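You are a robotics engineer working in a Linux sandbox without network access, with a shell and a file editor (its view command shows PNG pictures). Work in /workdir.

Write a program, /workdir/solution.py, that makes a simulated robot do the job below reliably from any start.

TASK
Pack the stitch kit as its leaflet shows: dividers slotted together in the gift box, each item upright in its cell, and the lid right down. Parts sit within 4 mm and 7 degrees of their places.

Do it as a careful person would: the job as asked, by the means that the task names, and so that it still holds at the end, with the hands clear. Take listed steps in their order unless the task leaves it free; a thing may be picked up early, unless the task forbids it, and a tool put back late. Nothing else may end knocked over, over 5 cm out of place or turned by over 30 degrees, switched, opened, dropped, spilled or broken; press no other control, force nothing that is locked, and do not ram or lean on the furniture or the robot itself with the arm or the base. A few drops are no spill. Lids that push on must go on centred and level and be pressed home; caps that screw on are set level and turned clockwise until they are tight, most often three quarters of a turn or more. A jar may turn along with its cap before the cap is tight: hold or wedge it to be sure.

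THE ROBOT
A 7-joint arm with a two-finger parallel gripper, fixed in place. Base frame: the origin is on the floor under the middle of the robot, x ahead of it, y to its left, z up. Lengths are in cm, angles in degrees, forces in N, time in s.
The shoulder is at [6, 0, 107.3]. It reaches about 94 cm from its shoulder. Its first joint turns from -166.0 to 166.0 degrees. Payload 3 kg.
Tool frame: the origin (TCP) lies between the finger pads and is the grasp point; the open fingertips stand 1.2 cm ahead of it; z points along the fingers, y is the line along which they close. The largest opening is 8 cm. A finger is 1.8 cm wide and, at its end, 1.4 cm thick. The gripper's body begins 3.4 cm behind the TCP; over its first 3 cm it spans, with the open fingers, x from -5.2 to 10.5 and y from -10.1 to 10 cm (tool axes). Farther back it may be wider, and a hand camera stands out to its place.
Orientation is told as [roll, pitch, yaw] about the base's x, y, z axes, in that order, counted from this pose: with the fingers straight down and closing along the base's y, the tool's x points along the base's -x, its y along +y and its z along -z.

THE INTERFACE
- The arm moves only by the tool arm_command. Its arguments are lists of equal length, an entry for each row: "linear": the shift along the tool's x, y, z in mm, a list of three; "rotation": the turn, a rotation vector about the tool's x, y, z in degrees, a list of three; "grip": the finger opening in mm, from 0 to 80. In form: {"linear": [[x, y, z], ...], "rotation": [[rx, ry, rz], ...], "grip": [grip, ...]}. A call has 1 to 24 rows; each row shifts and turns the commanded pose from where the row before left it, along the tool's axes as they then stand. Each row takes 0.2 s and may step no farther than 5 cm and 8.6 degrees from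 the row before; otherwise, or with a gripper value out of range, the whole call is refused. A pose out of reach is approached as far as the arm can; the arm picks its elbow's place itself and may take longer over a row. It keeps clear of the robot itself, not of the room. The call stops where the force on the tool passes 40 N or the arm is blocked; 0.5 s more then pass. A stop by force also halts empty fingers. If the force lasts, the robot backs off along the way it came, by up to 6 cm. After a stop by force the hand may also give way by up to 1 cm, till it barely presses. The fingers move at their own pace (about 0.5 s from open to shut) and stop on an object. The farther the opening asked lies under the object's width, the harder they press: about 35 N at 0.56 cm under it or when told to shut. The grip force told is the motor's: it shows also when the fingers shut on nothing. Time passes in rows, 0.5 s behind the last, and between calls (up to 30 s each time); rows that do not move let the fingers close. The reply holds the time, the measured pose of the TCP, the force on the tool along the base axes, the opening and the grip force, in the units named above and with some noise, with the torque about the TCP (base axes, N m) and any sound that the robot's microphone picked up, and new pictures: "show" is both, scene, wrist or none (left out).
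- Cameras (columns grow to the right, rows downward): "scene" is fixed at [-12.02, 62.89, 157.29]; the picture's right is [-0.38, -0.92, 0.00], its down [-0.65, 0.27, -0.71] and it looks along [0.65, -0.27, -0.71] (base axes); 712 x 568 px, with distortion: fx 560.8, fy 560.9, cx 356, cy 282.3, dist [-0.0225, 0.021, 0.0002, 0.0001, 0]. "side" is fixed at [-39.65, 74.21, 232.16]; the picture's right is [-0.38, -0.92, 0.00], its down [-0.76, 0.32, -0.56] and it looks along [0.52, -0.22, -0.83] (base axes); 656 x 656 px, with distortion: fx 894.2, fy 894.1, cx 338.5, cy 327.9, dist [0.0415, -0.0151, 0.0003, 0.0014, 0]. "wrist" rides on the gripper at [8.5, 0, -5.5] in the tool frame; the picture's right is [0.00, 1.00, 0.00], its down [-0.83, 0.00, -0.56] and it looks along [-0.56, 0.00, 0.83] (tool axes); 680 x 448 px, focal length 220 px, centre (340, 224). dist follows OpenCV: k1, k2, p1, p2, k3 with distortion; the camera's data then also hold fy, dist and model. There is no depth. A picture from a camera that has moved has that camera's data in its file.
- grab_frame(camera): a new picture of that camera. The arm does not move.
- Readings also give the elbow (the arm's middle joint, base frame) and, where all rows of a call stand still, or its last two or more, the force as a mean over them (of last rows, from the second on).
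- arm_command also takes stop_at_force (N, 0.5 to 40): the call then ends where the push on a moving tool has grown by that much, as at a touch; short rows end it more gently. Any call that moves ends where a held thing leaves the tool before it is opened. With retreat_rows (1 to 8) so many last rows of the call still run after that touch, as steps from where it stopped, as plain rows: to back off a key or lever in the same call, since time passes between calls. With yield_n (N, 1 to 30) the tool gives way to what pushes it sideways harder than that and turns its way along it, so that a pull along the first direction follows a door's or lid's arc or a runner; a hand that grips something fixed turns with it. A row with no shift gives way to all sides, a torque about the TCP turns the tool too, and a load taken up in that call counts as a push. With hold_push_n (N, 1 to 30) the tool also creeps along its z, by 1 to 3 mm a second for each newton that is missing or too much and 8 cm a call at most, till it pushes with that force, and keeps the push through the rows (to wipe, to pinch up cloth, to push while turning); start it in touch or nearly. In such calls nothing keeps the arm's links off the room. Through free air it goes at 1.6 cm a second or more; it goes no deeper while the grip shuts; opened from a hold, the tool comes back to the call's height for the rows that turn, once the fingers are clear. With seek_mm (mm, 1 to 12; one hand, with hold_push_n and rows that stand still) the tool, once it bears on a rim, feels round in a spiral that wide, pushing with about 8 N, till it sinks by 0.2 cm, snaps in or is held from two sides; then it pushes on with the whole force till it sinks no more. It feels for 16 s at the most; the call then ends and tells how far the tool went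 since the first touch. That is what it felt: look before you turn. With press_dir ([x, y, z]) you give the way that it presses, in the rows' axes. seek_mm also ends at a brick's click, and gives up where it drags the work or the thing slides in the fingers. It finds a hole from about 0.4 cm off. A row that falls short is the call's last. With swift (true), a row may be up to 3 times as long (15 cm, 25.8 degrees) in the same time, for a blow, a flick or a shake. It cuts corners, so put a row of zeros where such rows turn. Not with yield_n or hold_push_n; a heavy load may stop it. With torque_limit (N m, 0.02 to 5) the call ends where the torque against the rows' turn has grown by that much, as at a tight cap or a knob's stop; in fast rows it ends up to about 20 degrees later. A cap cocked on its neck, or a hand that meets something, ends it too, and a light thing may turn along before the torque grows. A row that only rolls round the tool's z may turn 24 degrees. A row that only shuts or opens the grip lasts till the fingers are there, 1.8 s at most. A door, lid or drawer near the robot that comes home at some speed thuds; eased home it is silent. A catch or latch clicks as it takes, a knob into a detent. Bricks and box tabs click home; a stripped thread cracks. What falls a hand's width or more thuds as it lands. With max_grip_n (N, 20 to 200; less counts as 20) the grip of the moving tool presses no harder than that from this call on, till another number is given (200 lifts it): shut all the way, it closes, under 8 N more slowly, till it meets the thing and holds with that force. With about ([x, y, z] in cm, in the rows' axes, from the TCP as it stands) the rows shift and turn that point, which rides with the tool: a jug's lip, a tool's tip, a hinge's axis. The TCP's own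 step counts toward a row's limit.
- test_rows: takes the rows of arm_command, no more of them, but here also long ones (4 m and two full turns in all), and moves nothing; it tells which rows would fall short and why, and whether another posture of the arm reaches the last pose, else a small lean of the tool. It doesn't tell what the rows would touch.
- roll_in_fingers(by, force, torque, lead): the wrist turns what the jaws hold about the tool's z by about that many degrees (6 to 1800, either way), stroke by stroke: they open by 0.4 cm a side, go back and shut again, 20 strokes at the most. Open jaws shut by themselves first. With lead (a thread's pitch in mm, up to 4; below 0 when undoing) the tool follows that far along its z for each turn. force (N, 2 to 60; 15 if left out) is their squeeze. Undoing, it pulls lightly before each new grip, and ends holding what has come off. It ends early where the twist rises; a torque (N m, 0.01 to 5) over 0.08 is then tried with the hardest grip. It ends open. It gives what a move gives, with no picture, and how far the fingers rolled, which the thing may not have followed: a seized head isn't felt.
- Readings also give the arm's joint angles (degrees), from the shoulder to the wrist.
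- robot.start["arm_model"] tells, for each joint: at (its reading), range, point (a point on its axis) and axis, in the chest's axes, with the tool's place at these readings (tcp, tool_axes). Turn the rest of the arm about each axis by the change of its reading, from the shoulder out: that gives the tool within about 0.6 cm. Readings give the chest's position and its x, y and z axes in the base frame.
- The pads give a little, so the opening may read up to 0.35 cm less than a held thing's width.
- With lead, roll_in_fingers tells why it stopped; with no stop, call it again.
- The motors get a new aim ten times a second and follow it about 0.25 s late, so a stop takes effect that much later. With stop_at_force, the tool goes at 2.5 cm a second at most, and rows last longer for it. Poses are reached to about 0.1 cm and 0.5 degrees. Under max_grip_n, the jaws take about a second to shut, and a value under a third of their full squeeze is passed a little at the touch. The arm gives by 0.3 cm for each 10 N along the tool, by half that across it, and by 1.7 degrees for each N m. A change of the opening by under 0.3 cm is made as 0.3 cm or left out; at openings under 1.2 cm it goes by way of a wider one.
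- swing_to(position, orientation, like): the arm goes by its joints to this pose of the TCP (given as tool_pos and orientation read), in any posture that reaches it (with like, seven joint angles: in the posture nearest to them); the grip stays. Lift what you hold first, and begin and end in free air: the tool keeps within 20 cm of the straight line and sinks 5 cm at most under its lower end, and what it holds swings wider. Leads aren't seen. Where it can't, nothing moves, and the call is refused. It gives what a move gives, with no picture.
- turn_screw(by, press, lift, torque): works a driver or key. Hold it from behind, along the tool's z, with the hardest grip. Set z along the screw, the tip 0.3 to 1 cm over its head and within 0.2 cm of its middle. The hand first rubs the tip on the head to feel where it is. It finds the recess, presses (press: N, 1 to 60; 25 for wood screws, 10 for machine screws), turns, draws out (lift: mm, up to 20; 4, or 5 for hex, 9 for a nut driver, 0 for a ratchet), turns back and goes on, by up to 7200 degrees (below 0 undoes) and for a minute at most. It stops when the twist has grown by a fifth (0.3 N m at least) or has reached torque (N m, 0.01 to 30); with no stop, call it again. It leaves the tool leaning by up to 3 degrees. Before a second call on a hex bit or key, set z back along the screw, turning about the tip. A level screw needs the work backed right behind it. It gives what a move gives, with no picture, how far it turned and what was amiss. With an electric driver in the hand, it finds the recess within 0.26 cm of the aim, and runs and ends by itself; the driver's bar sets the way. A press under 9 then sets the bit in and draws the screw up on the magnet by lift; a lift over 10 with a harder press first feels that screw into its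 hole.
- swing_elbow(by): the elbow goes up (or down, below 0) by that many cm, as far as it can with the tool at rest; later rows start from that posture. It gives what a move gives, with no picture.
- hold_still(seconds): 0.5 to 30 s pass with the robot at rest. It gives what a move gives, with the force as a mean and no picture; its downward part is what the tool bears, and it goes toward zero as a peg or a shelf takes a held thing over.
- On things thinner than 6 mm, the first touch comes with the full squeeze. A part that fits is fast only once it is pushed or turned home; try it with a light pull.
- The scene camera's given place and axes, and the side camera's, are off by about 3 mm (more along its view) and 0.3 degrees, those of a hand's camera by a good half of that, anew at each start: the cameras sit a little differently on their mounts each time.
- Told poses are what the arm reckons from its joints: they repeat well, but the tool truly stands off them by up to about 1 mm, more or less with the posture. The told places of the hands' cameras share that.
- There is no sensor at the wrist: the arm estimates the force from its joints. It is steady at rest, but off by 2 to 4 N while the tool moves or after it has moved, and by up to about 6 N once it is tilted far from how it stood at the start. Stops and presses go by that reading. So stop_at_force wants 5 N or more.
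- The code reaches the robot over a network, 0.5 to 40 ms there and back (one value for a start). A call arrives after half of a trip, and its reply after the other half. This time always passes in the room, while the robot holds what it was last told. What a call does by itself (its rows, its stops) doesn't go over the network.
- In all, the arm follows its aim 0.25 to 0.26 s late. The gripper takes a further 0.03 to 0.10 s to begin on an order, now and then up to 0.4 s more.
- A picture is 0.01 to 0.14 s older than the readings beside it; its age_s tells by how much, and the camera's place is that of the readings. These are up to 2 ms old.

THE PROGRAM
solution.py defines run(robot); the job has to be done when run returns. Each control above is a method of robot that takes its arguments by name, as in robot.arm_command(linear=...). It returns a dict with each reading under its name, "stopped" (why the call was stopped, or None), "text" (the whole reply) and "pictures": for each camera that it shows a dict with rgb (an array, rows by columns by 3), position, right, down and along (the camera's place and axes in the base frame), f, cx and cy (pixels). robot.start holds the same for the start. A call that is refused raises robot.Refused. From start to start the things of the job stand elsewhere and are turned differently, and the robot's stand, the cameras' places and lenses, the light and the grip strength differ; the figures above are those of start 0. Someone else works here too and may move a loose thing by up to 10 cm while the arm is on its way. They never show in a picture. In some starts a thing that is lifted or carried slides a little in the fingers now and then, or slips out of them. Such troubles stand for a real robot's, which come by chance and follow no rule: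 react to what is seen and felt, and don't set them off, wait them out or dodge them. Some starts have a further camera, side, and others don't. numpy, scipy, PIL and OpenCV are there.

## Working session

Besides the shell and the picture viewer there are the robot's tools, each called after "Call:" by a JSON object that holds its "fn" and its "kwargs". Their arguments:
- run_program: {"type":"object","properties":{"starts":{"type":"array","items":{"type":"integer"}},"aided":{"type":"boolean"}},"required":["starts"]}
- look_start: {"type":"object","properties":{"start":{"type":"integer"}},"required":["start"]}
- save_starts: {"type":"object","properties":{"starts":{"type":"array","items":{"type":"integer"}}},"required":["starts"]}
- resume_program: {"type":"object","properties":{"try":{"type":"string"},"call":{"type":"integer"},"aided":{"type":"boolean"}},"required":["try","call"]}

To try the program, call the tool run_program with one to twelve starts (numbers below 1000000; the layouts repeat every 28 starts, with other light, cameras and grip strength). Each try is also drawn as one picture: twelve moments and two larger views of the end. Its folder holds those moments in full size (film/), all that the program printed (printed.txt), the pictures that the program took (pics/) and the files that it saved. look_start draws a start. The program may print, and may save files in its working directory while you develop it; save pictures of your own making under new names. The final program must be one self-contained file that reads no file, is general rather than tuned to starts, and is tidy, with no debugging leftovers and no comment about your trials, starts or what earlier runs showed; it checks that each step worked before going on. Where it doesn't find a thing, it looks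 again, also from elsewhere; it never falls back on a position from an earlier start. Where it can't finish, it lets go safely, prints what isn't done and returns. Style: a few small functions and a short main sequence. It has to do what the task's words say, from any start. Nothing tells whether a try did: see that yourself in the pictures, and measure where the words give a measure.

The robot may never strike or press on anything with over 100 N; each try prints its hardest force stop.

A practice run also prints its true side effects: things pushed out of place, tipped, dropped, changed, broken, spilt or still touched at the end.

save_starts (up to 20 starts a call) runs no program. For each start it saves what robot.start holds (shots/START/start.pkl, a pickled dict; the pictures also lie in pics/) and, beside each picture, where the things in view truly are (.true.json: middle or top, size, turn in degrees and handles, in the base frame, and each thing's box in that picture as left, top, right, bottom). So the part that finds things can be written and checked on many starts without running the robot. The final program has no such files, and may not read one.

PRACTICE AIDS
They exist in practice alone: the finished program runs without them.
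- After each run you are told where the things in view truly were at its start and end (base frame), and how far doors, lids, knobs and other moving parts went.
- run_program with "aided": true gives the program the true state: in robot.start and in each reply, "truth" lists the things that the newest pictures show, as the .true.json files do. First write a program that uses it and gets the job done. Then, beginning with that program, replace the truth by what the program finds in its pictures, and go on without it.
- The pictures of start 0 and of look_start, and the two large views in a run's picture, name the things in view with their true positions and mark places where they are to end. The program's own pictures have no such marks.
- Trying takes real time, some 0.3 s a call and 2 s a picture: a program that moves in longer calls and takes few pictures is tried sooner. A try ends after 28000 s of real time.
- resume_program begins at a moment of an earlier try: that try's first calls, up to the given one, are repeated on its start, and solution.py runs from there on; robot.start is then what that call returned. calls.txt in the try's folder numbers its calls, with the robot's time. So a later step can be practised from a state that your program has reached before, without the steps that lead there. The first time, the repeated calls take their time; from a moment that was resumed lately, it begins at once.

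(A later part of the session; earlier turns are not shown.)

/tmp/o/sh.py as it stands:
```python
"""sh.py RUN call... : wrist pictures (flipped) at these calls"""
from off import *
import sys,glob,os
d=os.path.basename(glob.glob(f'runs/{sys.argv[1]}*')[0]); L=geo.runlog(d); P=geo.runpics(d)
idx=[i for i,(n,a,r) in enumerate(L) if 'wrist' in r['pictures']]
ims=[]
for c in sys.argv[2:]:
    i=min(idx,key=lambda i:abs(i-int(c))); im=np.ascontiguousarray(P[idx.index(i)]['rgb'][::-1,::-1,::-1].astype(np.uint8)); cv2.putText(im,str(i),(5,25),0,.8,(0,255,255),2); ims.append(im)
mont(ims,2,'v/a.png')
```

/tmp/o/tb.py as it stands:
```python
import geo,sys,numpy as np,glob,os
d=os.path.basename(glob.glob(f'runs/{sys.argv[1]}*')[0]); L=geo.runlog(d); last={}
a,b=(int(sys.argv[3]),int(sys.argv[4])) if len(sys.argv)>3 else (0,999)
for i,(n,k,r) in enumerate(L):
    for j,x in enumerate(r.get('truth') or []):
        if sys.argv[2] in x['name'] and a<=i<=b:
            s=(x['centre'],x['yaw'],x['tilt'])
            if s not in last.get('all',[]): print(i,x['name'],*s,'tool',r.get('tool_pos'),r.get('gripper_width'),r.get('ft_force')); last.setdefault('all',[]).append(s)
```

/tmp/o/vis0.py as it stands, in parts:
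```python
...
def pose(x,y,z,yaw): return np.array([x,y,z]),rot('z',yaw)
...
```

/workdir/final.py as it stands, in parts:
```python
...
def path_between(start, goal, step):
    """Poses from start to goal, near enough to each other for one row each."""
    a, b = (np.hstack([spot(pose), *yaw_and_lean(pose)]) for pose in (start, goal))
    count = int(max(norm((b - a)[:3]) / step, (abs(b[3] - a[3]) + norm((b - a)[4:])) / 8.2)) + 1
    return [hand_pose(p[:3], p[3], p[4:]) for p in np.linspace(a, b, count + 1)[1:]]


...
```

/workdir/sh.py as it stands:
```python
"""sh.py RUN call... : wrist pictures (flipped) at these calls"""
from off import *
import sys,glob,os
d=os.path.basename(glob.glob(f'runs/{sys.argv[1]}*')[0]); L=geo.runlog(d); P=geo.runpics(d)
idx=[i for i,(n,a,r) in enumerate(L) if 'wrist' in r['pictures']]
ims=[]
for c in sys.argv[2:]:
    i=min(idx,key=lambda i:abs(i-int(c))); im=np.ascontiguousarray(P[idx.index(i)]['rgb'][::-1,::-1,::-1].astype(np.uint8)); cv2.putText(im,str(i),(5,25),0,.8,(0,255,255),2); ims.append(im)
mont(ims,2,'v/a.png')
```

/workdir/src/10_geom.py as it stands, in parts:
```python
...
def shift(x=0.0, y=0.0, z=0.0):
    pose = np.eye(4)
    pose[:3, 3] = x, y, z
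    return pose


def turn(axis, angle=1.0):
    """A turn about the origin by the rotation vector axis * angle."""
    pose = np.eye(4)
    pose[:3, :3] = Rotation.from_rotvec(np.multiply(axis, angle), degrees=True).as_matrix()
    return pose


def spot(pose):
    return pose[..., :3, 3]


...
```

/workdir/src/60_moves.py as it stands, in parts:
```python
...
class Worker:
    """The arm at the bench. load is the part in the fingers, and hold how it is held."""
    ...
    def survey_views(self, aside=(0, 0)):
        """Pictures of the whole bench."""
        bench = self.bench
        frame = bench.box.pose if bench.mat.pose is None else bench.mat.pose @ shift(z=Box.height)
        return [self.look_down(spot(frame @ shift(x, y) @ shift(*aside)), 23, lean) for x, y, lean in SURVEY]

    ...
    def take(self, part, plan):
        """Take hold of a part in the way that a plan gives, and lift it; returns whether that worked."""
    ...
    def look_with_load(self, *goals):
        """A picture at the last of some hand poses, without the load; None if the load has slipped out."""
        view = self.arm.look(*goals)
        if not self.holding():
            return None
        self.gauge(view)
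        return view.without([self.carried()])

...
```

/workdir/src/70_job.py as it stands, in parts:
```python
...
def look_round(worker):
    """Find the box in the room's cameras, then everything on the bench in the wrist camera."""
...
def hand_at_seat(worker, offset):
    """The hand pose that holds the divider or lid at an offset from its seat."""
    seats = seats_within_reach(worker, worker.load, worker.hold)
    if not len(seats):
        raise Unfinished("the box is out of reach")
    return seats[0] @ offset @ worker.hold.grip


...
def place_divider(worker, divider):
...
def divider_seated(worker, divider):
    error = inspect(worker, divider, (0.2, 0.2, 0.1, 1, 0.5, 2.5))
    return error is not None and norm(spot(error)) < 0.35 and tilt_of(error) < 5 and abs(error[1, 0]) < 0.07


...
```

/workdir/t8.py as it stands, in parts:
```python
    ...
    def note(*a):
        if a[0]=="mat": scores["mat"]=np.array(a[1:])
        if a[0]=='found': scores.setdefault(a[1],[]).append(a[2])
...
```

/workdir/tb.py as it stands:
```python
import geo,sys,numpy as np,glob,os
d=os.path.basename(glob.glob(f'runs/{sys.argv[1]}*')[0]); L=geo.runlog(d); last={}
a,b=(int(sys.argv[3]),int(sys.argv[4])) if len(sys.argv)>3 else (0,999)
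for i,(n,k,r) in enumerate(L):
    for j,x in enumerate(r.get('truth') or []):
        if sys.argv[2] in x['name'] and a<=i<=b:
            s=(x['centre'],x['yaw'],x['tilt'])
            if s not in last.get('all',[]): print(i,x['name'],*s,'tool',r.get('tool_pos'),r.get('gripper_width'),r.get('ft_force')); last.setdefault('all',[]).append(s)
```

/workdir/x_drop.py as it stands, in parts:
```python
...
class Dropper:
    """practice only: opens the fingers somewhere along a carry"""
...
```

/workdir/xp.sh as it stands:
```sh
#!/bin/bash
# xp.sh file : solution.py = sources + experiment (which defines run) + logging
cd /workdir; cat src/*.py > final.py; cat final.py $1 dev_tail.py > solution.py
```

Call:
{"fn": "run_program", "kwargs": {"starts": [1,3], "aided": true}}

```text
start 1: the program ran to its end; ended at 492 s after 128 calls; force stops 1, the hardest at 40 N; side effects: kit blue on the floor; picture: runs/023_start1/film.png
truly, at the start (base frame, cm): teal gift box middle [49.1, 42.1, 77.2], turned -45.0 degrees; long divider middle [39.6, 32.5, 76.4], turned -45.0 degrees; short divider middle [55.2, 23.3, 76.4], turned 45.0 degrees; short divider middle [58.8, 19.7, 76.4], turned 45.0 degrees; short divider middle [62.5, 16.0, 76.4], turned 45.0 degrees; short divider middle [66.2, 12.3, 76.4], turned 45.0 degrees; red thread spool middle [20.8, 69.9, 76.8], turned -65.0 degrees; yellow thread spool middle [35.6, 30.9, 76.8], turned 26.0 degrees; green thread spool middle [15.6, 60.1, 76.8], turned -59.0 degrees; blue thread spool middle [46.1, 31.5, 76.8], turned -85.0 degrees; purple thread spool middle [21.4, 61.4, 76.8], turned 11.0 degrees; black thread spool middle [31.7, 54.5, 76.8], turned -54.0 degrees; pink bead pot middle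 [25.2, 73.0, 76.7], turned -85.0 degrees; brass thimble middle [27.4, 52.4, 76.0], turned 157.0 degrees; orange tape measure middle [29.0, 34.8, 75.4], turned 14.0 degrees; silver pin tin middle [36.5, 74.8, 75.7], turned 103.0 degrees
truly, at the end (base frame, cm): teal gift box middle [45.9, 16.3, 76.7], turned -43.0 degrees; long divider middle [46.2, 16.5, 75.0], turned -43.0 degrees; short divider middle [48.1, 6.0, 77.2], turned 47.0 degrees; short divider middle [62.2, 16.9, 76.4], turned 47.0 degrees; short divider middle [65.9, 13.3, 76.4], turned 47.0 degrees; short divider middle [51.0, 31.0, 75.0], turned 41.0 degrees; red thread spool middle [22.7, 66.1, 76.8], turned -64.0 degrees; yellow thread spool middle [38.5, 27.6, 76.8], turned 28.0 degrees; green thread spool middle [17.9, 56.1, 76.8], turned -57.0 degrees; blue thread spool middle [-149.5, 197.4, 1.4], turned -41.0 degrees; purple thread spool middle [23.6, 57.7, 76.8], turned 12.0 degrees; black thread spool middle [34.1, 51.1, 76.8], turned -53.0 degrees; pink bead pot middle [27.0, 69.3, 76.7], turned -83.0 degrees; brass thimble middle [29.8, 48.9, 76.0], turned 158.0 degrees; orange tape measure middle [29.3, 32.0, 74.8], turned -28.0 degrees; silver pin tin middle [38.1, 71.4, 75.7], turned 104.0 degrees
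the gift box cannot be found

start 3: the program ran to its end; ended at 1144 s after 224 calls; force stops 0; side effects: none; picture: runs/023_start3/film.png
truly, at the start (base frame, cm): teal gift box middle [52.7, 45.6, 77.2], turned -45.0 degrees; long divider middle [43.1, 36.1, 76.4], turned -45.0 degrees; short divider middle [58.7, 26.9, 76.4], turned 45.0 degrees; short divider middle [62.4, 23.2, 76.4], turned 45.0 degrees; short divider middle [66.0, 19.5, 76.4], turned 45.0 degrees; short divider middle [69.7, 15.8, 76.4], turned 45.0 degrees; red thread spool middle [55.5, 30.6, 76.8], turned -112.0 degrees; yellow thread spool middle [44.0, 29.8, 76.8], turned -172.0 degrees; green thread spool middle [31.6, 72.9, 76.8], turned 47.0 degrees; blue thread spool middle [43.8, 65.6, 76.8], turned 46.0 degrees; purple thread spool middle [33.0, 49.4, 76.8], turned -151.0 degrees; black thread spool middle [38.0, 70.9, 76.8], turned -90.0 degrees; pink bead pot middle [24.9, 69.4, 76.7], turned -133.0 degrees; brass thimble middle [37.1, 78.5, 76.0], turned 115.0 degrees; orange tape measure middle [17.7, 66.4, 75.7], turned 80.0 degrees; silver pin tin middle [36.0, 37.4, 75.7], turned 124.0 degrees
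truly, at the end (base frame, cm): teal gift box middle [52.6, 45.7, 77.2], turned -45.0 degrees; long divider middle [52.4, 46.1, 78.9], turned -45.0 degrees; short divider middle [58.9, 35.0, 78.0], turned 29.0 degrees; short divider middle [62.4, 23.2, 76.4], turned 45.0 degrees; short divider middle [66.0, 19.5, 76.4], turned 45.0 degrees; short divider middle [69.7, 15.8, 76.4], turned 45.0 degrees; red thread spool middle [55.5, 30.6, 76.8], turned -112.0 degrees; yellow thread spool middle [44.0, 29.8, 76.8], turned -172.0 degrees; green thread spool middle [31.6, 72.9, 76.8], turned 47.0 degrees; blue thread spool middle [43.8, 65.6, 76.8], turned 46.0 degrees; purple thread spool middle [33.0, 49.4, 76.8], turned -151.0 degrees; black thread spool middle [38.0, 70.9, 76.8], turned -90.0 degrees; pink bead pot middle [24.9, 69.4, 76.7], turned -133.0 degrees; brass thimble middle [37.1, 78.5, 76.0], turned 115.0 degrees; orange tape measure middle [17.7, 66.4, 75.7], turned 80.0 degrees; silver pin tin middle [36.0, 37.4, 75.7], turned 124.0 degrees
the fingers cannot get at the long divider
```

```bash
cd /workdir && awk -F'[][]' '$2>=24' runs/023_start1/notes.txt | cut -c1-250 | grep -v -e "then" | head -70; echo; awk -F'[][]' '$2>=24' runs/023_start3/notes.txt | cut -c1-200 | grep -v -e "then" | head -40
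```

```text
[24] follow short divider 0.61 [ 0.03  0.04 -0.    0.    0.    0.2 ]
[26] take short divider 0.02 [ 2.6  0.   1.3  0.  -0.   0. ] [  57.01   25.14   77.87   69.   -166.25    0.  ]
[27] closed 0.22
[30] DROPPED 3
[30] LOST short divider
[36] follow gift box 0.77 [ 0.01  0.01 -0.02  0.   -0.   -0.  ]
[42] follow gift box 0.73 [ 0.01 -0.01 -0.01  0.   -0.    0.02]
[42] found short divider 0.35 [ 5.6   0.13 -2.66] 0.00
[44] follow short divider 0.42 [ 0.62  0.09  0.    0.   -0.   -0.18]
[46] take short divider -0.03 [ 2.6  0.   1.3  0.  -0.   0. ] [ 50.88  40.31  78.21 166.23 -69.05   0.  ]
[47] closed 0.27
[49] held short divider 0.27 0.31 [-0.24  0.    0.   -0.    0.09 -0.07] 
[49] follow gift box 0.75 [-0.07  0.02 -0.   -0.   -0.   -0.03]
[50] STOP stopped in row 6: the force on the tool changed by as much as was asked; the commanded pose now lies on the row's line, as far along as the tool got F=[0.5, -0.4, 2.1] z=[45.69, 49.13, 82.38]
[52] held short divider 0.27 0.34 [ 0.07 -0.01 -0.01  0.   -0.19 -0.05] 
[53] STOP stopped in row 6: the force on the tool changed by as much as was asked; the commanded pose now lies on the row's line, as far along as the tool got F=[0.2, 0.0, 3.5] z=[50.82, 40.44, 79.77]
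[53] put down short divider 1.58 None [ 52.72  38.47  76.91  -0.     0.   134.89]
[57] follow short divider 0.40 [  0.19  -0.14  -0.28  -7.49 -10.23  -0.24]
[59] take short divider -0.06 [ 2.6  0.   1.3  0.  -0.   0. ] [  50.92   40.28   79.94 -155.18   66.17   10.01]
[60] closed 0.25
[62] held short divider 0.27 0.31 [-0.14  0.01 -0.02 -0.    0.11  0.04] 
[62] follow gift box 0.78 [-0.43 -1.27  0.02  0.   -0.   -4.88]
[63] held short divider 0.27 0.31 [-0.04 -0.   -0.01  0.    0.12 -0.07] 
[63] follow gift box 0.76 [ 0.01  0.03  0.01  0.   -0.    0.01]
[64] STOP stopped in row 4: the force on the tool changed by as much as was asked; the commanded pose now lies on the row's line, as far along as the tool got F=[0.0, 0.4, 2.2] z=[45.07, 48.84, 82.89]
[66] held short divider 0.27 0.33 [ 0.02 -0.   -0.01  0.    0.11  0.01] 
[68] STOP stopped in row 5: the force on the tool changed by as much as was asked; the commanded pose now lies on the row's line, as far along as the tool got F=[0.5, -1.3, 0.6] z=[50.87, 40.39, 80.08]
[68] put down short divider 0.10 None [ 52.67  38.74  78.2    8.59 -13.96 133.12]
[73] follow short divider 0.16 [-0.82  0.59 -0.39  4.12 -1.85  1.34]
[79] follow gift box 0.74 [-0.07  0.01 -0.01  0.   -0.   -0.18]
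[79] found short divider 0.48 [-6.38 -1.08 -4.05] 90.00
[79] pinch 35 1.50
[81] follow short divider 0.28 [-0.05  0.01 -0.02  0.    0.06  0.  ]
[81] pinch 35 1.50
[83] take short divider -0.03 [   4.     -1.22    0.    -12.71  120.95 -120.95] [  45.85   42.96   76.75 -162.17   65.01   17.04]
[84] STOP stopped in row 1: the force on the tool passed its limit at 40 N (the readings are from after the stop); the commanded pose is now the measured one F=[-0.1, 0.8, 0.4] z=[45.89, 42.95, 76.74]
[84] closed 2.89
[86] heard: thud
[86] held short divider 0.27 0.07 [ 0.36  0.   -0.07 -0.   -0.25  0.14] 
[87] STOP stopped in row 5: the force on the tool changed by as much as was asked; the commanded pose now lies on the row's line, as far along as the tool got F=[-3.8, 4.4, 0.0] z=[46.0, 18.01, 78.34]
[87] put down short divider 2.00 0 [ 43.35  20.77  75.13 -84.92  35.19 -35.19]
[91] over [35.46 13.07 82.54]
[92] STOP stopped in row 4: the force on the tool changed by as much as was asked; the commanded pose now lies on the row's line, as far along as the tool got F=[-1.7, -1.8, 4.8] z=[41.54, 18.81, 76.21]
[94] STOP stopped in row 7: the force on the tool changed by as much as was asked; the commanded pose now lies on the row's line, as far along as the tool got F=[-0.3, 0.5, 2.5] z=[42.09, 19.47, 76.46]
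[94] pushed 0.93 [   0.03   -2.41    1.48 -127.21  126.95    0.44] [-0.3, 0.5, 2.5]
[97] follow short divider 0.16 [-0.28 -0.45  0.   -0.   -0.    2.17]
[103] follow gift box 0.00 [-0.13 -0.07  0.   -0.    0.    5.38]
[103] found lid 0.89 [29.82 11.34 -2.68] 0.00
[103] found short divider 0.73 [38.45 -3.77 -3.08] 0.00
[103] found purple spool 0.77 [-27.91  -8.27  -2.7 ] 0.00
[103] found green spool 0.75 [-30.44 -13.68  -2.66] 0.00
[103] found yellow spool 0.65 [  4.65 -16.18  -2.66] 0.00
[103] found red spool 0.72 [-34.99  -3.55  -2.68] 0.00
[103] found tape measure 0.72 [ -4.61 -20.43  -4.62] 0.00
[103] found bead pot 0.82 [-34.66   1.77  -2.79] 0.00
[103] found black spool 0.71 [-16.13  -4.48  -2.69] 0.00
[103] found white tin 0.87 [-13.99   1.11  -3.74] 0.00
[103] found pin tin 0.75 [-29.2   11.7   -3.82] 0.00
[103] found short divider 0.35 [ 22.89 -16.86  -4.53] 109.63
[103] found thimble 0.40 [ 16.99 -17.49  -4.27] 56.71
[104] follow short divider 0.59 [ 0.04  0.09 -0.   -0.   -0.    0.13]
[106] take short divider -0.13 [ 2.6  0.   1.3  0.  -0.   0. ] [ 71.45  11.59  77.81 -71.48 165.2   -0.  ]
[107] closed 0.25
[109] held short divider 0.27 0.34 [ 0.01  0.01  0.02 -0.   -0.03  0.03] 
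[109] follow gift box 0.01 [-0.01 -0.01  0.   -0.    0.   -1.12]
[110] held short divider 0.27 0.34 [-0.    0.    0.01  0.    0.04  0.  ] 
[110] follow gift box 0.01 [-0.07  0.03  0.   -0.    0.   -5.38]
[114] STOP stopped in row 7: the held thing left the tool; the commanded pose is now the measured one F=[0.0, 2.0, 0.5] z=[51.25, 35.06, 94.5]
[114] heard: thud
[114] LOST short divider

[24] follow gift box 0.79 [-0.01 -0.   -0.01 -0.    0.   -0.01]
[24] inspect long divider 0.67 [ 0.05  0.08 -0.02  0.44  0.05 -0.11]
[25] follow short divider 0.58 [-0.05 -0.03 -0.   -0.   -0.   -0.01]
[27] take short divider 0.02 [ -2.6   0.    1.3   0.   -0.  180. ] [  60.51   28.71   77.73   68.96 -166.27    0.  ]
[28] closed 0.23
[31] DROPPED 3
[31] LOST short divider
[37] follow gift box 0.71 [-0.01 -0.03 -0.04  0.    0.    0.02]
[43] follow gift box 0.74 [ 0.02 -0.01 -0.   -0.    0.    0.01]
[43] found short divider 0.41 [ 5.51  0.11 -2.7 ] 0.00
[44] follow gift box 0.67 [ 0.04  0.06 -0.   -0.    0.   -0.04]
[45] follow gift box 0.80 [-0.03 -0.02  0.02  0.    0.   -0.02]
[45] inspect short divider 0.21 [ 17.19   1.73  -2.11  67.37 -61.84 -72.03]
[51] follow gift box 0.73 [-0.02 -0.05 -0.02  0.    0.    0.07]
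[57] follow gift box 0.73 [ 0.02  0.01  0.   -0.    0.   -0.04]
[57] found short divider 0.33 [32.15 -9.03 -1.01] 55.93
[57] pinch 0 1.33
[59] follow short divider 0.14 [-0.15 -0.5   0.45  8.36  0.42  1.19]
[65] follow gift box 0.73 [ 0.   -0.    0.01  0.    0.   -0.03]
[65] found short divider 0.28 [-5.07 -0.47 -0.81] 141.67
[65] pinch 0 1.04
[67] follow short divider 0.11 [ 0.01  0.86 -0.33 16.29 -0.68 -1.85]
[69] follow short divider 0.26 [ 0.8  -0.06  0.   -0.   -0.    0.11]
[71] follow short divider 0.54 [ 1.12  0.04  0.   -0.    0.   -0.19]
[73] follow short divider 0.37 [ 0.29 -0.01  0.   -0.    0.   -0.38]
[75] take short divider -0.01 [ -2.6   0.    1.3   0.   -0.  180. ] [ 58.02  40.29  78.02  69.52 166.03   0.  ]
[76] closed 0.23
[78] held short divider 0.27 0.21 [ 0.02  0.    0.01 -0.   -0.05 -0.1 ] 
[78] follow gift box 0.67 [ 0.02  0.02  0.02 -0.    0.    0.09]
[81] held short divider 0.27 0.13 [ 0.14  0.   -0.02 -0.    0.08  0.09] 
[83] STOP stopped in row 6: the force on the tool changed by as much as was asked; the commanded pose now lies on the row's line, as far along as the tool got F=[0.3, 0.0, 1.4] z=[58.08, 40.17, 77.99]
[83] put down short divider -0.02 None [ 56.19  42.14  76.72  -0.    -0.   134.56]
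[86] follow gift box 0.68 [0.13 0.08 0.   0.   0.   0.09]
[87] follow gift box 0.82 [-0.01 -0.01  0.01 -0.    0.    0.01]
[87] inspect short divider 0.23 [ 16.99   2.43  -1.97  67.34 -64.31 -71.64]
[93] follow gift box 0.72 [-0.03 -0.04 -0.02 -0.    0.    0.01]
[93] found short divider 0.55 [ 5.13 -0.   -2.71] 0.00
[94] follow short divider 0.52 [ 0.2   0.05 -0.   -0.    0.    0.25]
[96] take short divider -0.01 [ 2.6  0.   1.3  0.  -0.   0. ] [  54.43   43.85   78.04 -165.93   69.76   -0.  ]
[97] closed 0.27
```

View /workdir/runs/023_start1/film.png

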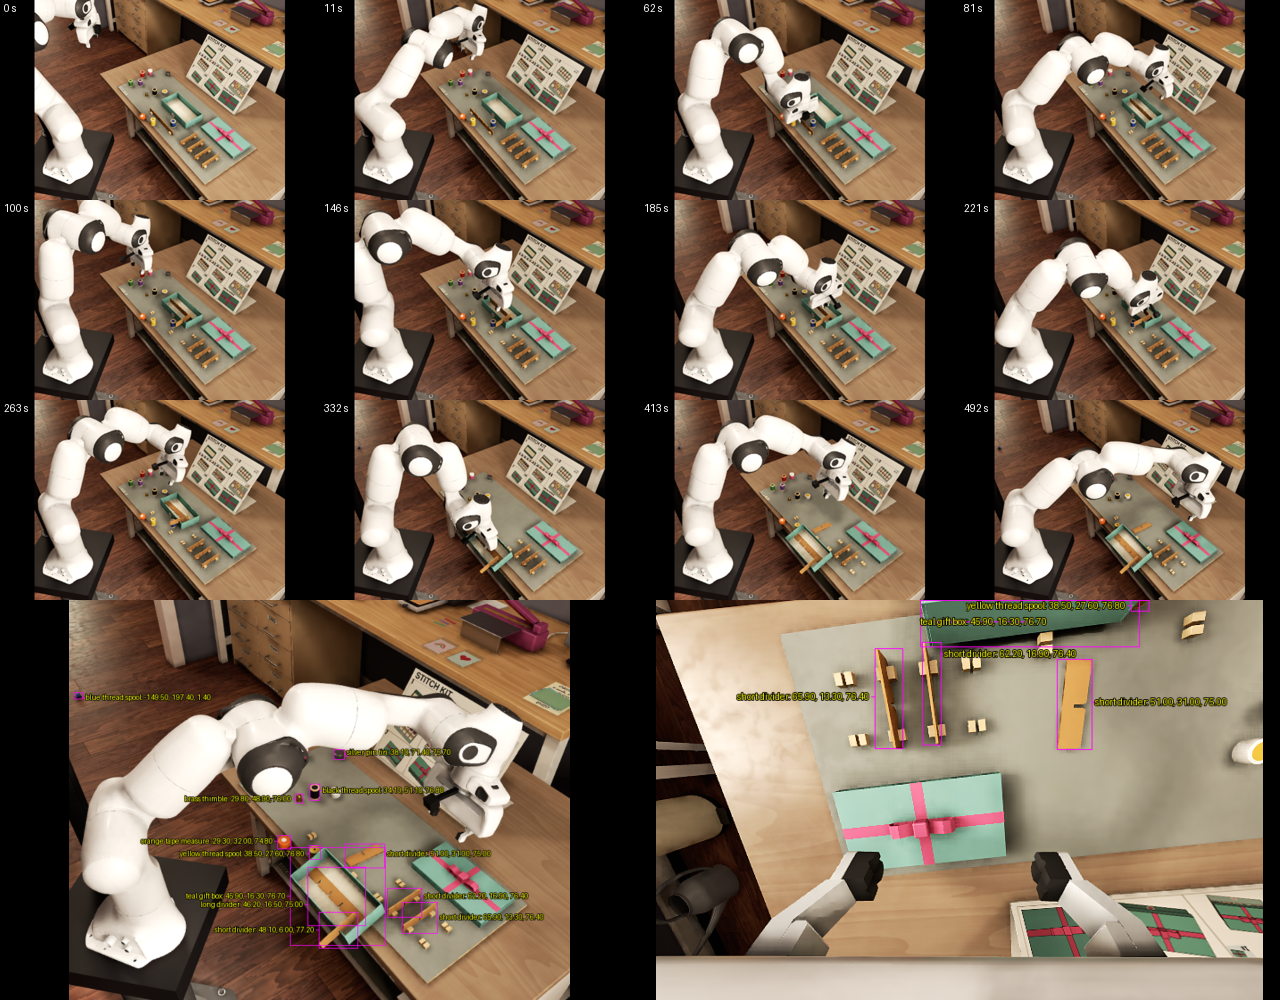

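View /workdir/runs/023_start3/film.png

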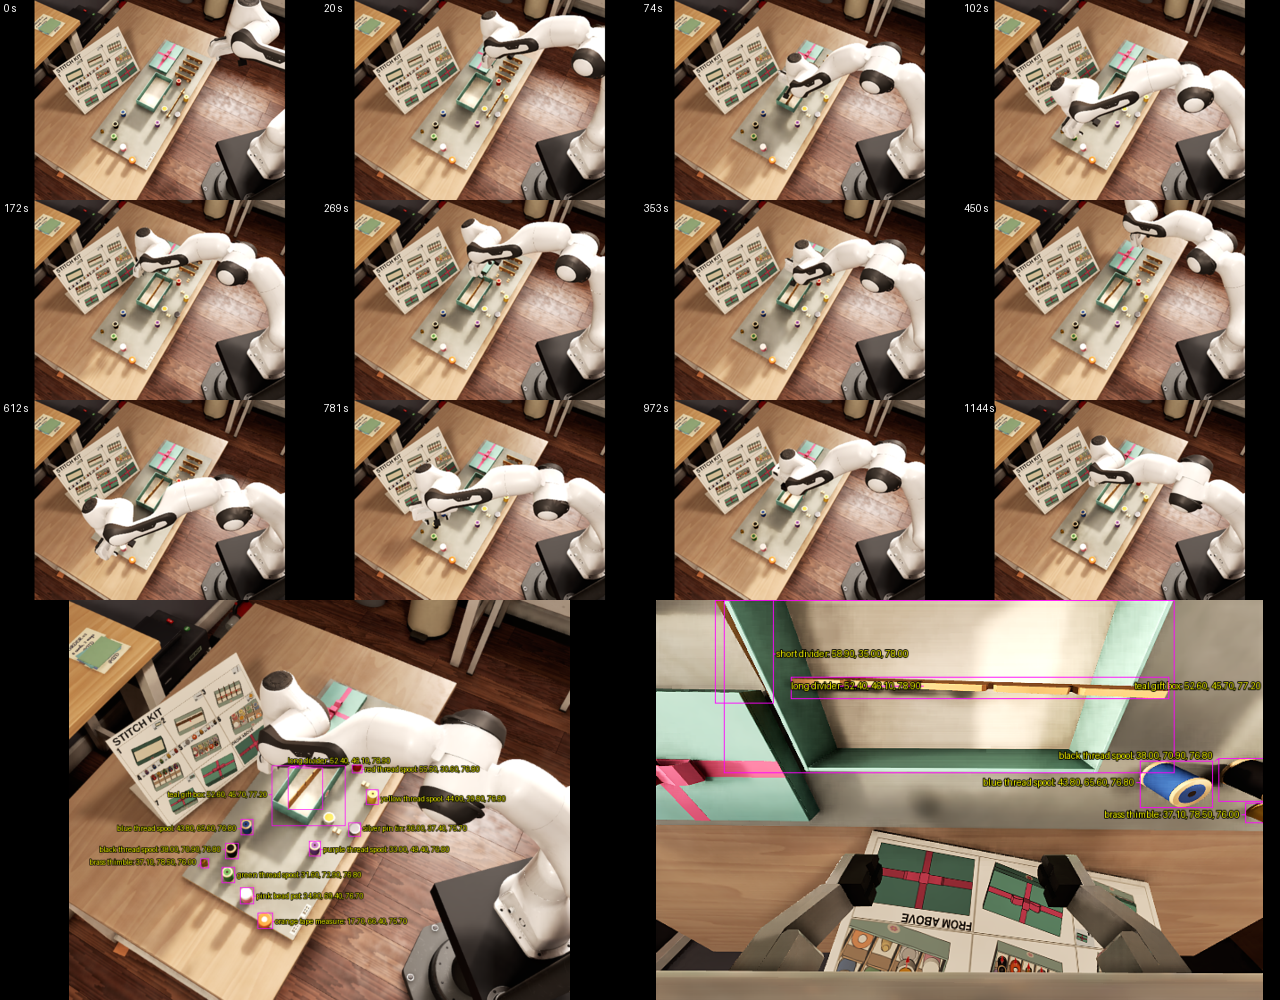

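```bash
cd /workdir && export OMP_NUM_THREADS=1 OPENBLAS_NUM_THREADS=1; python tb.py 023_start1 short 28 43 | head -12;  python sh.py 023_start1 30 33 34 35; cp v/a.png v/b.png; python sh.py 023_start3 31 34 35 36
```

```text
28 short divider [55.1, 23.3, 79.9] 45.0 2 tool [57.0, 25.07, 81.39] 0.22 [-0.4, 0.3, -0.2]
28 short divider [58.8, 19.7, 76.4] 45.0 0 tool [57.0, 25.07, 81.39] 0.22 [-0.4, 0.3, -0.2]
28 short divider [62.5, 16.0, 76.4] 45.0 0 tool [57.0, 25.07, 81.39] 0.22 [-0.4, 0.3, -0.2]
28 short divider [66.2, 12.3, 76.4] 45.0 0 tool [57.0, 25.07, 81.39] 0.22 [-0.4, 0.3, -0.2]
29 short divider [51.1, 32.3, 79.4] 52.0 0 tool [49.44, 41.01, 84.02] 1.42 [-1.2, 1.2, 0.7]
```

View /workdir/v/b.png

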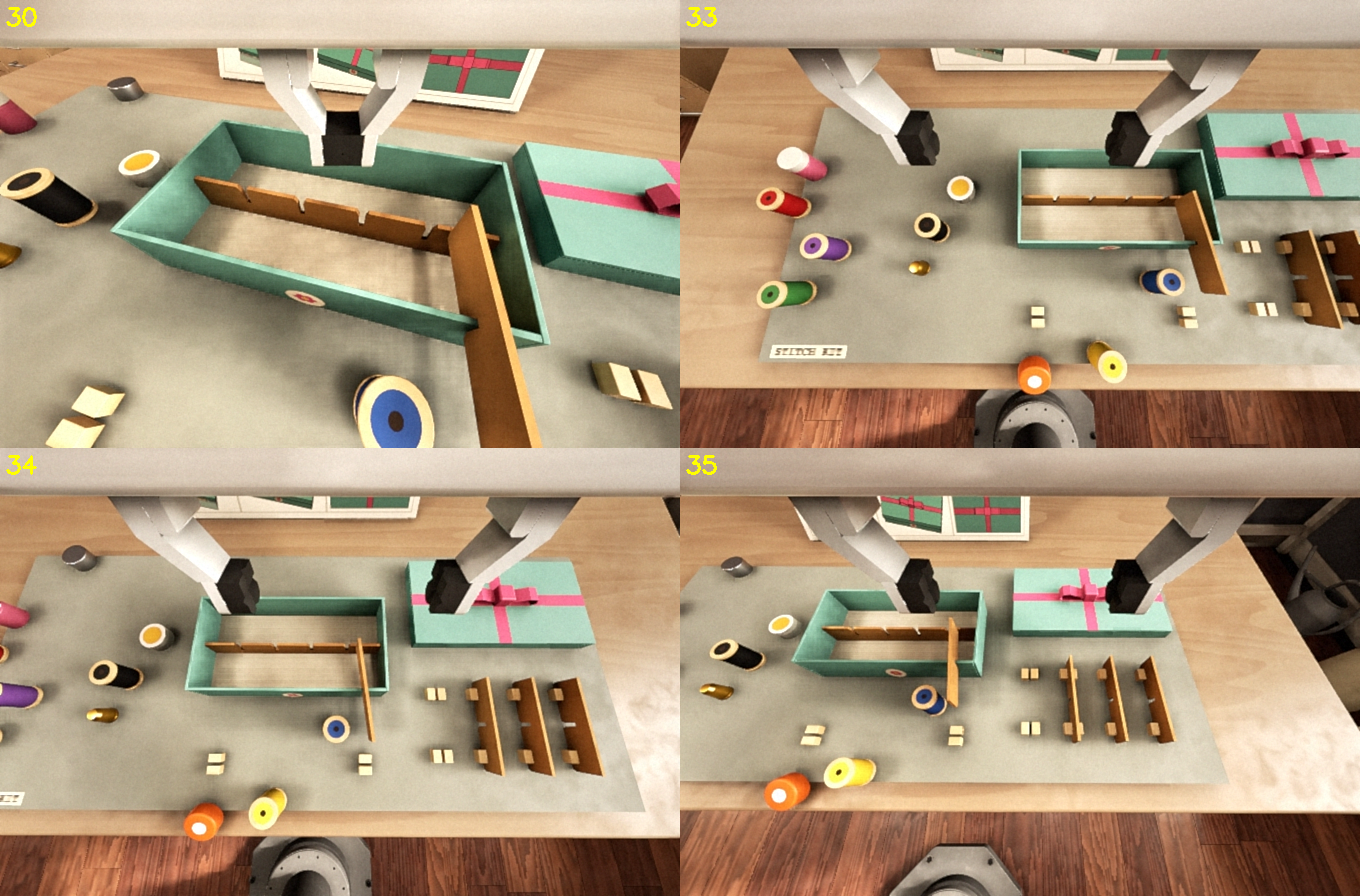

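View /workdir/v/a.png

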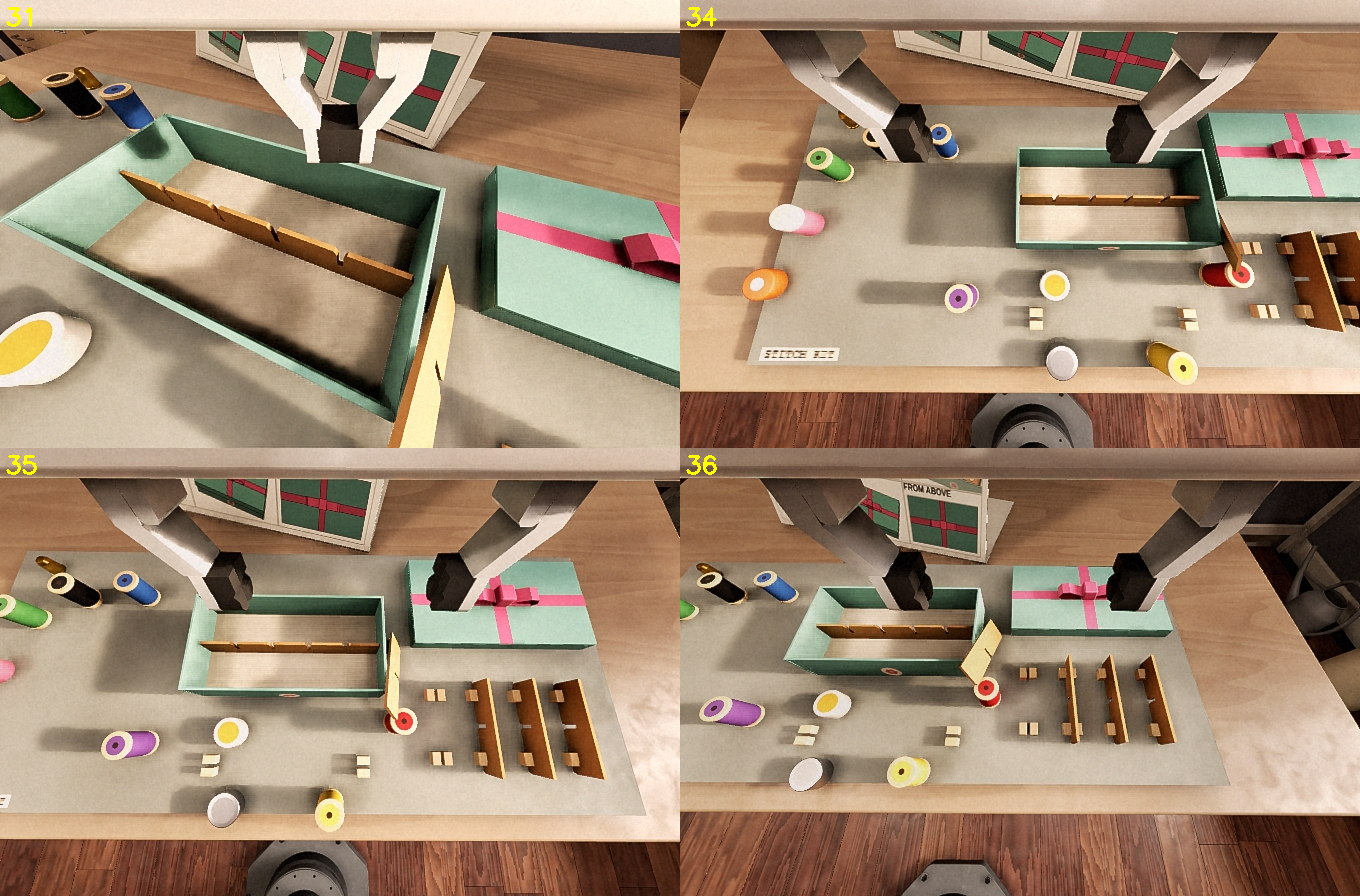

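```bash
cd /workdir && export OMP_NUM_THREADS=1 OPENBLAS_NUM_THREADS=1; grep -H -B1 "LOST" runs/0{1,2}*/notes.txt | grep -v 023_ | cut -c1-210 | sed 's/the commanded pose is now the measured one//' | grep -v '^--' | tail -50; cat t33.py
```

```text
runs/018_start19/notes.txt-[103] closed 0.00
runs/018_start19/notes.txt:[103] LOST long divider
runs/018_start19/notes.txt-[125] closed 0.00
runs/018_start19/notes.txt:[125] LOST long divider
runs/018_start19/notes.txt-[145] closed 0.00
runs/018_start19/notes.txt:[145] LOST long divider
runs/018_start19/notes.txt-[165] closed 0.00
runs/018_start19/notes.txt:[165] LOST long divider
runs/018_start19/notes.txt-[186] closed 0.00
runs/018_start19/notes.txt:[186] LOST long divider
runs/018_start19/notes.txt-[207] closed 0.00
runs/018_start19/notes.txt:[207] LOST long divider
runs/018_start19/notes.txt-[228] closed 0.00
runs/018_start19/notes.txt:[228] LOST long divider
runs/018_start19/notes.txt-[249] closed 0.00
runs/018_start19/notes.txt:[249] LOST long divider
runs/018_start19/notes.txt-[270] closed 0.00
runs/018_start19/notes.txt:[270] LOST long divider
runs/018_start19/notes.txt-[292] closed 0.00
runs/018_start19/notes.txt:[292] LOST long divider
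runs/018_start19/notes.txt-[312] closed 0.00
runs/018_start19/notes.txt:[312] LOST long divider
runs/018_start19/notes.txt-[334] closed 0.00
runs/018_start19/notes.txt:[334] LOST long divider
runs/018_start19/notes.txt-[356] closed 0.00
runs/018_start19/notes.txt:[356] LOST long divider
runs/018_start19/notes.txt-[376] closed 0.00
runs/018_start19/notes.txt:[376] LOST long divider
runs/018_start19/notes.txt-[397] closed 0.00
runs/018_start19/notes.txt:[397] LOST long divider
runs/020_start10/notes.txt-[94] STOP stopped in row 7: the held thing left the tool;  F=[0.6, 0.2, -1.0] z=[64.86, 46.75, 85.33]
runs/020_start10/notes.txt:[94] LOST purple spool
runs/020_start11/notes.txt-[193] STOP stopped in row 12: the held thing left the tool;  F=[-0.7, 0.7, 0.8] z=[54.13, 22.97, 85.31]
runs/020_start11/notes.txt:[193] LOST black spool
runs/021_start13/notes.txt-[206] STOP stopped in row 6: the held thing left the tool;  F=[0.2, -0.3, 2.0] z=[46.73, 28.27, 83.39]
runs/021_start13/notes.txt:[206] LOST white tin
runs/021_start13/notes.txt-[218] STOP stopped in row 4: the held thing left the tool;  F=[1.1, -1.3, 1.3] z=[50.1, 35.52, 83.36]
runs/021_start13/notes.txt:[218] LOST white tin
runs/021_start13/notes.txt-[249] STOP stopped in row 5: the held thing left the tool;  F=[1.9, 0.1, 1.4] z=[57.86, 29.25, 84.65]
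runs/021_start13/notes.txt:[249] LOST lid
runs/021_start17/notes.txt-[207] STOP stopped in row 3: the held thing left the tool;  F=[1.1, 0.5, -0.4] z=[59.17, 48.98, 82.56]
runs/021_start17/notes.txt:[207] LOST bead pot
runs/021_start17/notes.txt-[253] STOP stopped in row 5: the held thing left the tool;  F=[-0.3, 1.8, 0.1] z=[81.94, 11.03, 84.27]
runs/021_start17/notes.txt:[254] LOST lid
runs/021_start23/notes.txt-[149] closed 0.00
runs/021_start23/notes.txt:[149] LOST pin tin
runs/022_start4/notes.txt-[196] STOP stopped in row 3: the held thing left the tool;  F=[0.6, 0.1, -0.8] z=[46.55, 32.35, 80.82]
runs/022_start4/notes.txt:[196] LOST thimble
runs/022_start7/notes.txt-[64] STOP stopped in row 5: the held thing left the tool;  F=[-0.1, -0.9, 1.1] z=[68.25, 33.37, 83.76]
runs/022_start7/notes.txt:[64] LOST short divider
import geo,sys,glob,os
from solution import *
np.set_printoptions(precision=2,suppress=True,linewidth=160)
def tool(r):
    p=shift(*r['tool_pos']); p[:3,:3]=Rotation.from_euler("xyz",r["orientation"],degrees=True).as_matrix()@DOWN[:3,:3]; return p
for d in sorted(sum([[os.path.basename(x) for x in glob.glob(f'runs/{a}*')] for a in sys.argv[1:]],[])):
    try: L=geo.runlog(d)
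    except: continue
    prev=None; n=0; out=[]
    for i,(nm,k,r) in enumerate(L):
        if 'tool_pos' not in r or not r.get('truth'): continue
        held=i>12 and r['finger_force']>5 and .1<r['gripper_width']<7
        if 'left the tool' in str(r['stopped']): out.append(f"   [{i}] LOSS {prev and prev[0]} after {r['t']-t0:.1f}s held; {r['stopped'][8:20]} of {len(k['grip'])}")
        if not held: prev=None; t0=r['t']; continue
        c=[(x['name'],local(tool(r),np.array(x['centre'])),x['tilt']) for x in r['truth'] if 'box' not in x['name']]
        c=[x for x in c if norm(x[1])<3.4 and abs(x[1][1])<.4]
        if not c: prev=None; continue
        c=min(c,key=lambda x:norm(x[1]))
        if prev and prev[0]==c[0] and (norm(c[1]-prev[1])>.2): out.append(f"   [{i}] {c[0]} slid {c[1]-prev[1]} tilt {prev[2]}->{c[2]} after {r['t']-t0:.1f}s")
        n+=prev is None; prev=c
    print(d,n,'holds'); print(*out,sep='\n') if out else 0
```

```bash
cd /workdir && sed -n '1,/^def run/p' x_drop.py | sed '$d' > x_dropper.py && cat x_dropper.py > x_collect.py && cat >> x_collect.py <<'E'
def run(robot):
    robot=Dropper(robot); worker = Worker(robot); bench = worker.bench; arm = worker.arm
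    look_round(worker)
    rnd=random.Random(int(1000*bench.box.pose[0,3])); dirty=False
    shorts=sorted(bench.dividers[1:],key=lambda d:norm(spot(d.pose-bench.box.pose)))
    placed_first=rnd.choice([0,0,1,1,2,3,4]); n=0
    for k,d in enumerate([bench.dividers[0],*shorts]):
        try:
            if k<placed_first:
                place_divider(worker,d)
                if divider_seated(worker,d): bench.packed.append(d)
                continue
            if not worker.take(d,divider_plan): continue
            route=worker.route(hand_at_seat(worker,shift(z=5.4)@turn(Z,22)))
            P=[arm.aim]
            for g in route: P+=path_between(P[-1],g,4.5)
            robot.left=rnd.randrange(0,len(P)-1); robot.wide=14
            worker.look_with_load(*route); d.pose=None
            note('SAMPLE',bench.dividers.index(d)); worker.survey_views((4,-3)); n+=1
            if n==2: break
        except Unfinished as t: print(t); break
E
./xp.sh x_collect.py
```

```text
(no output)
```

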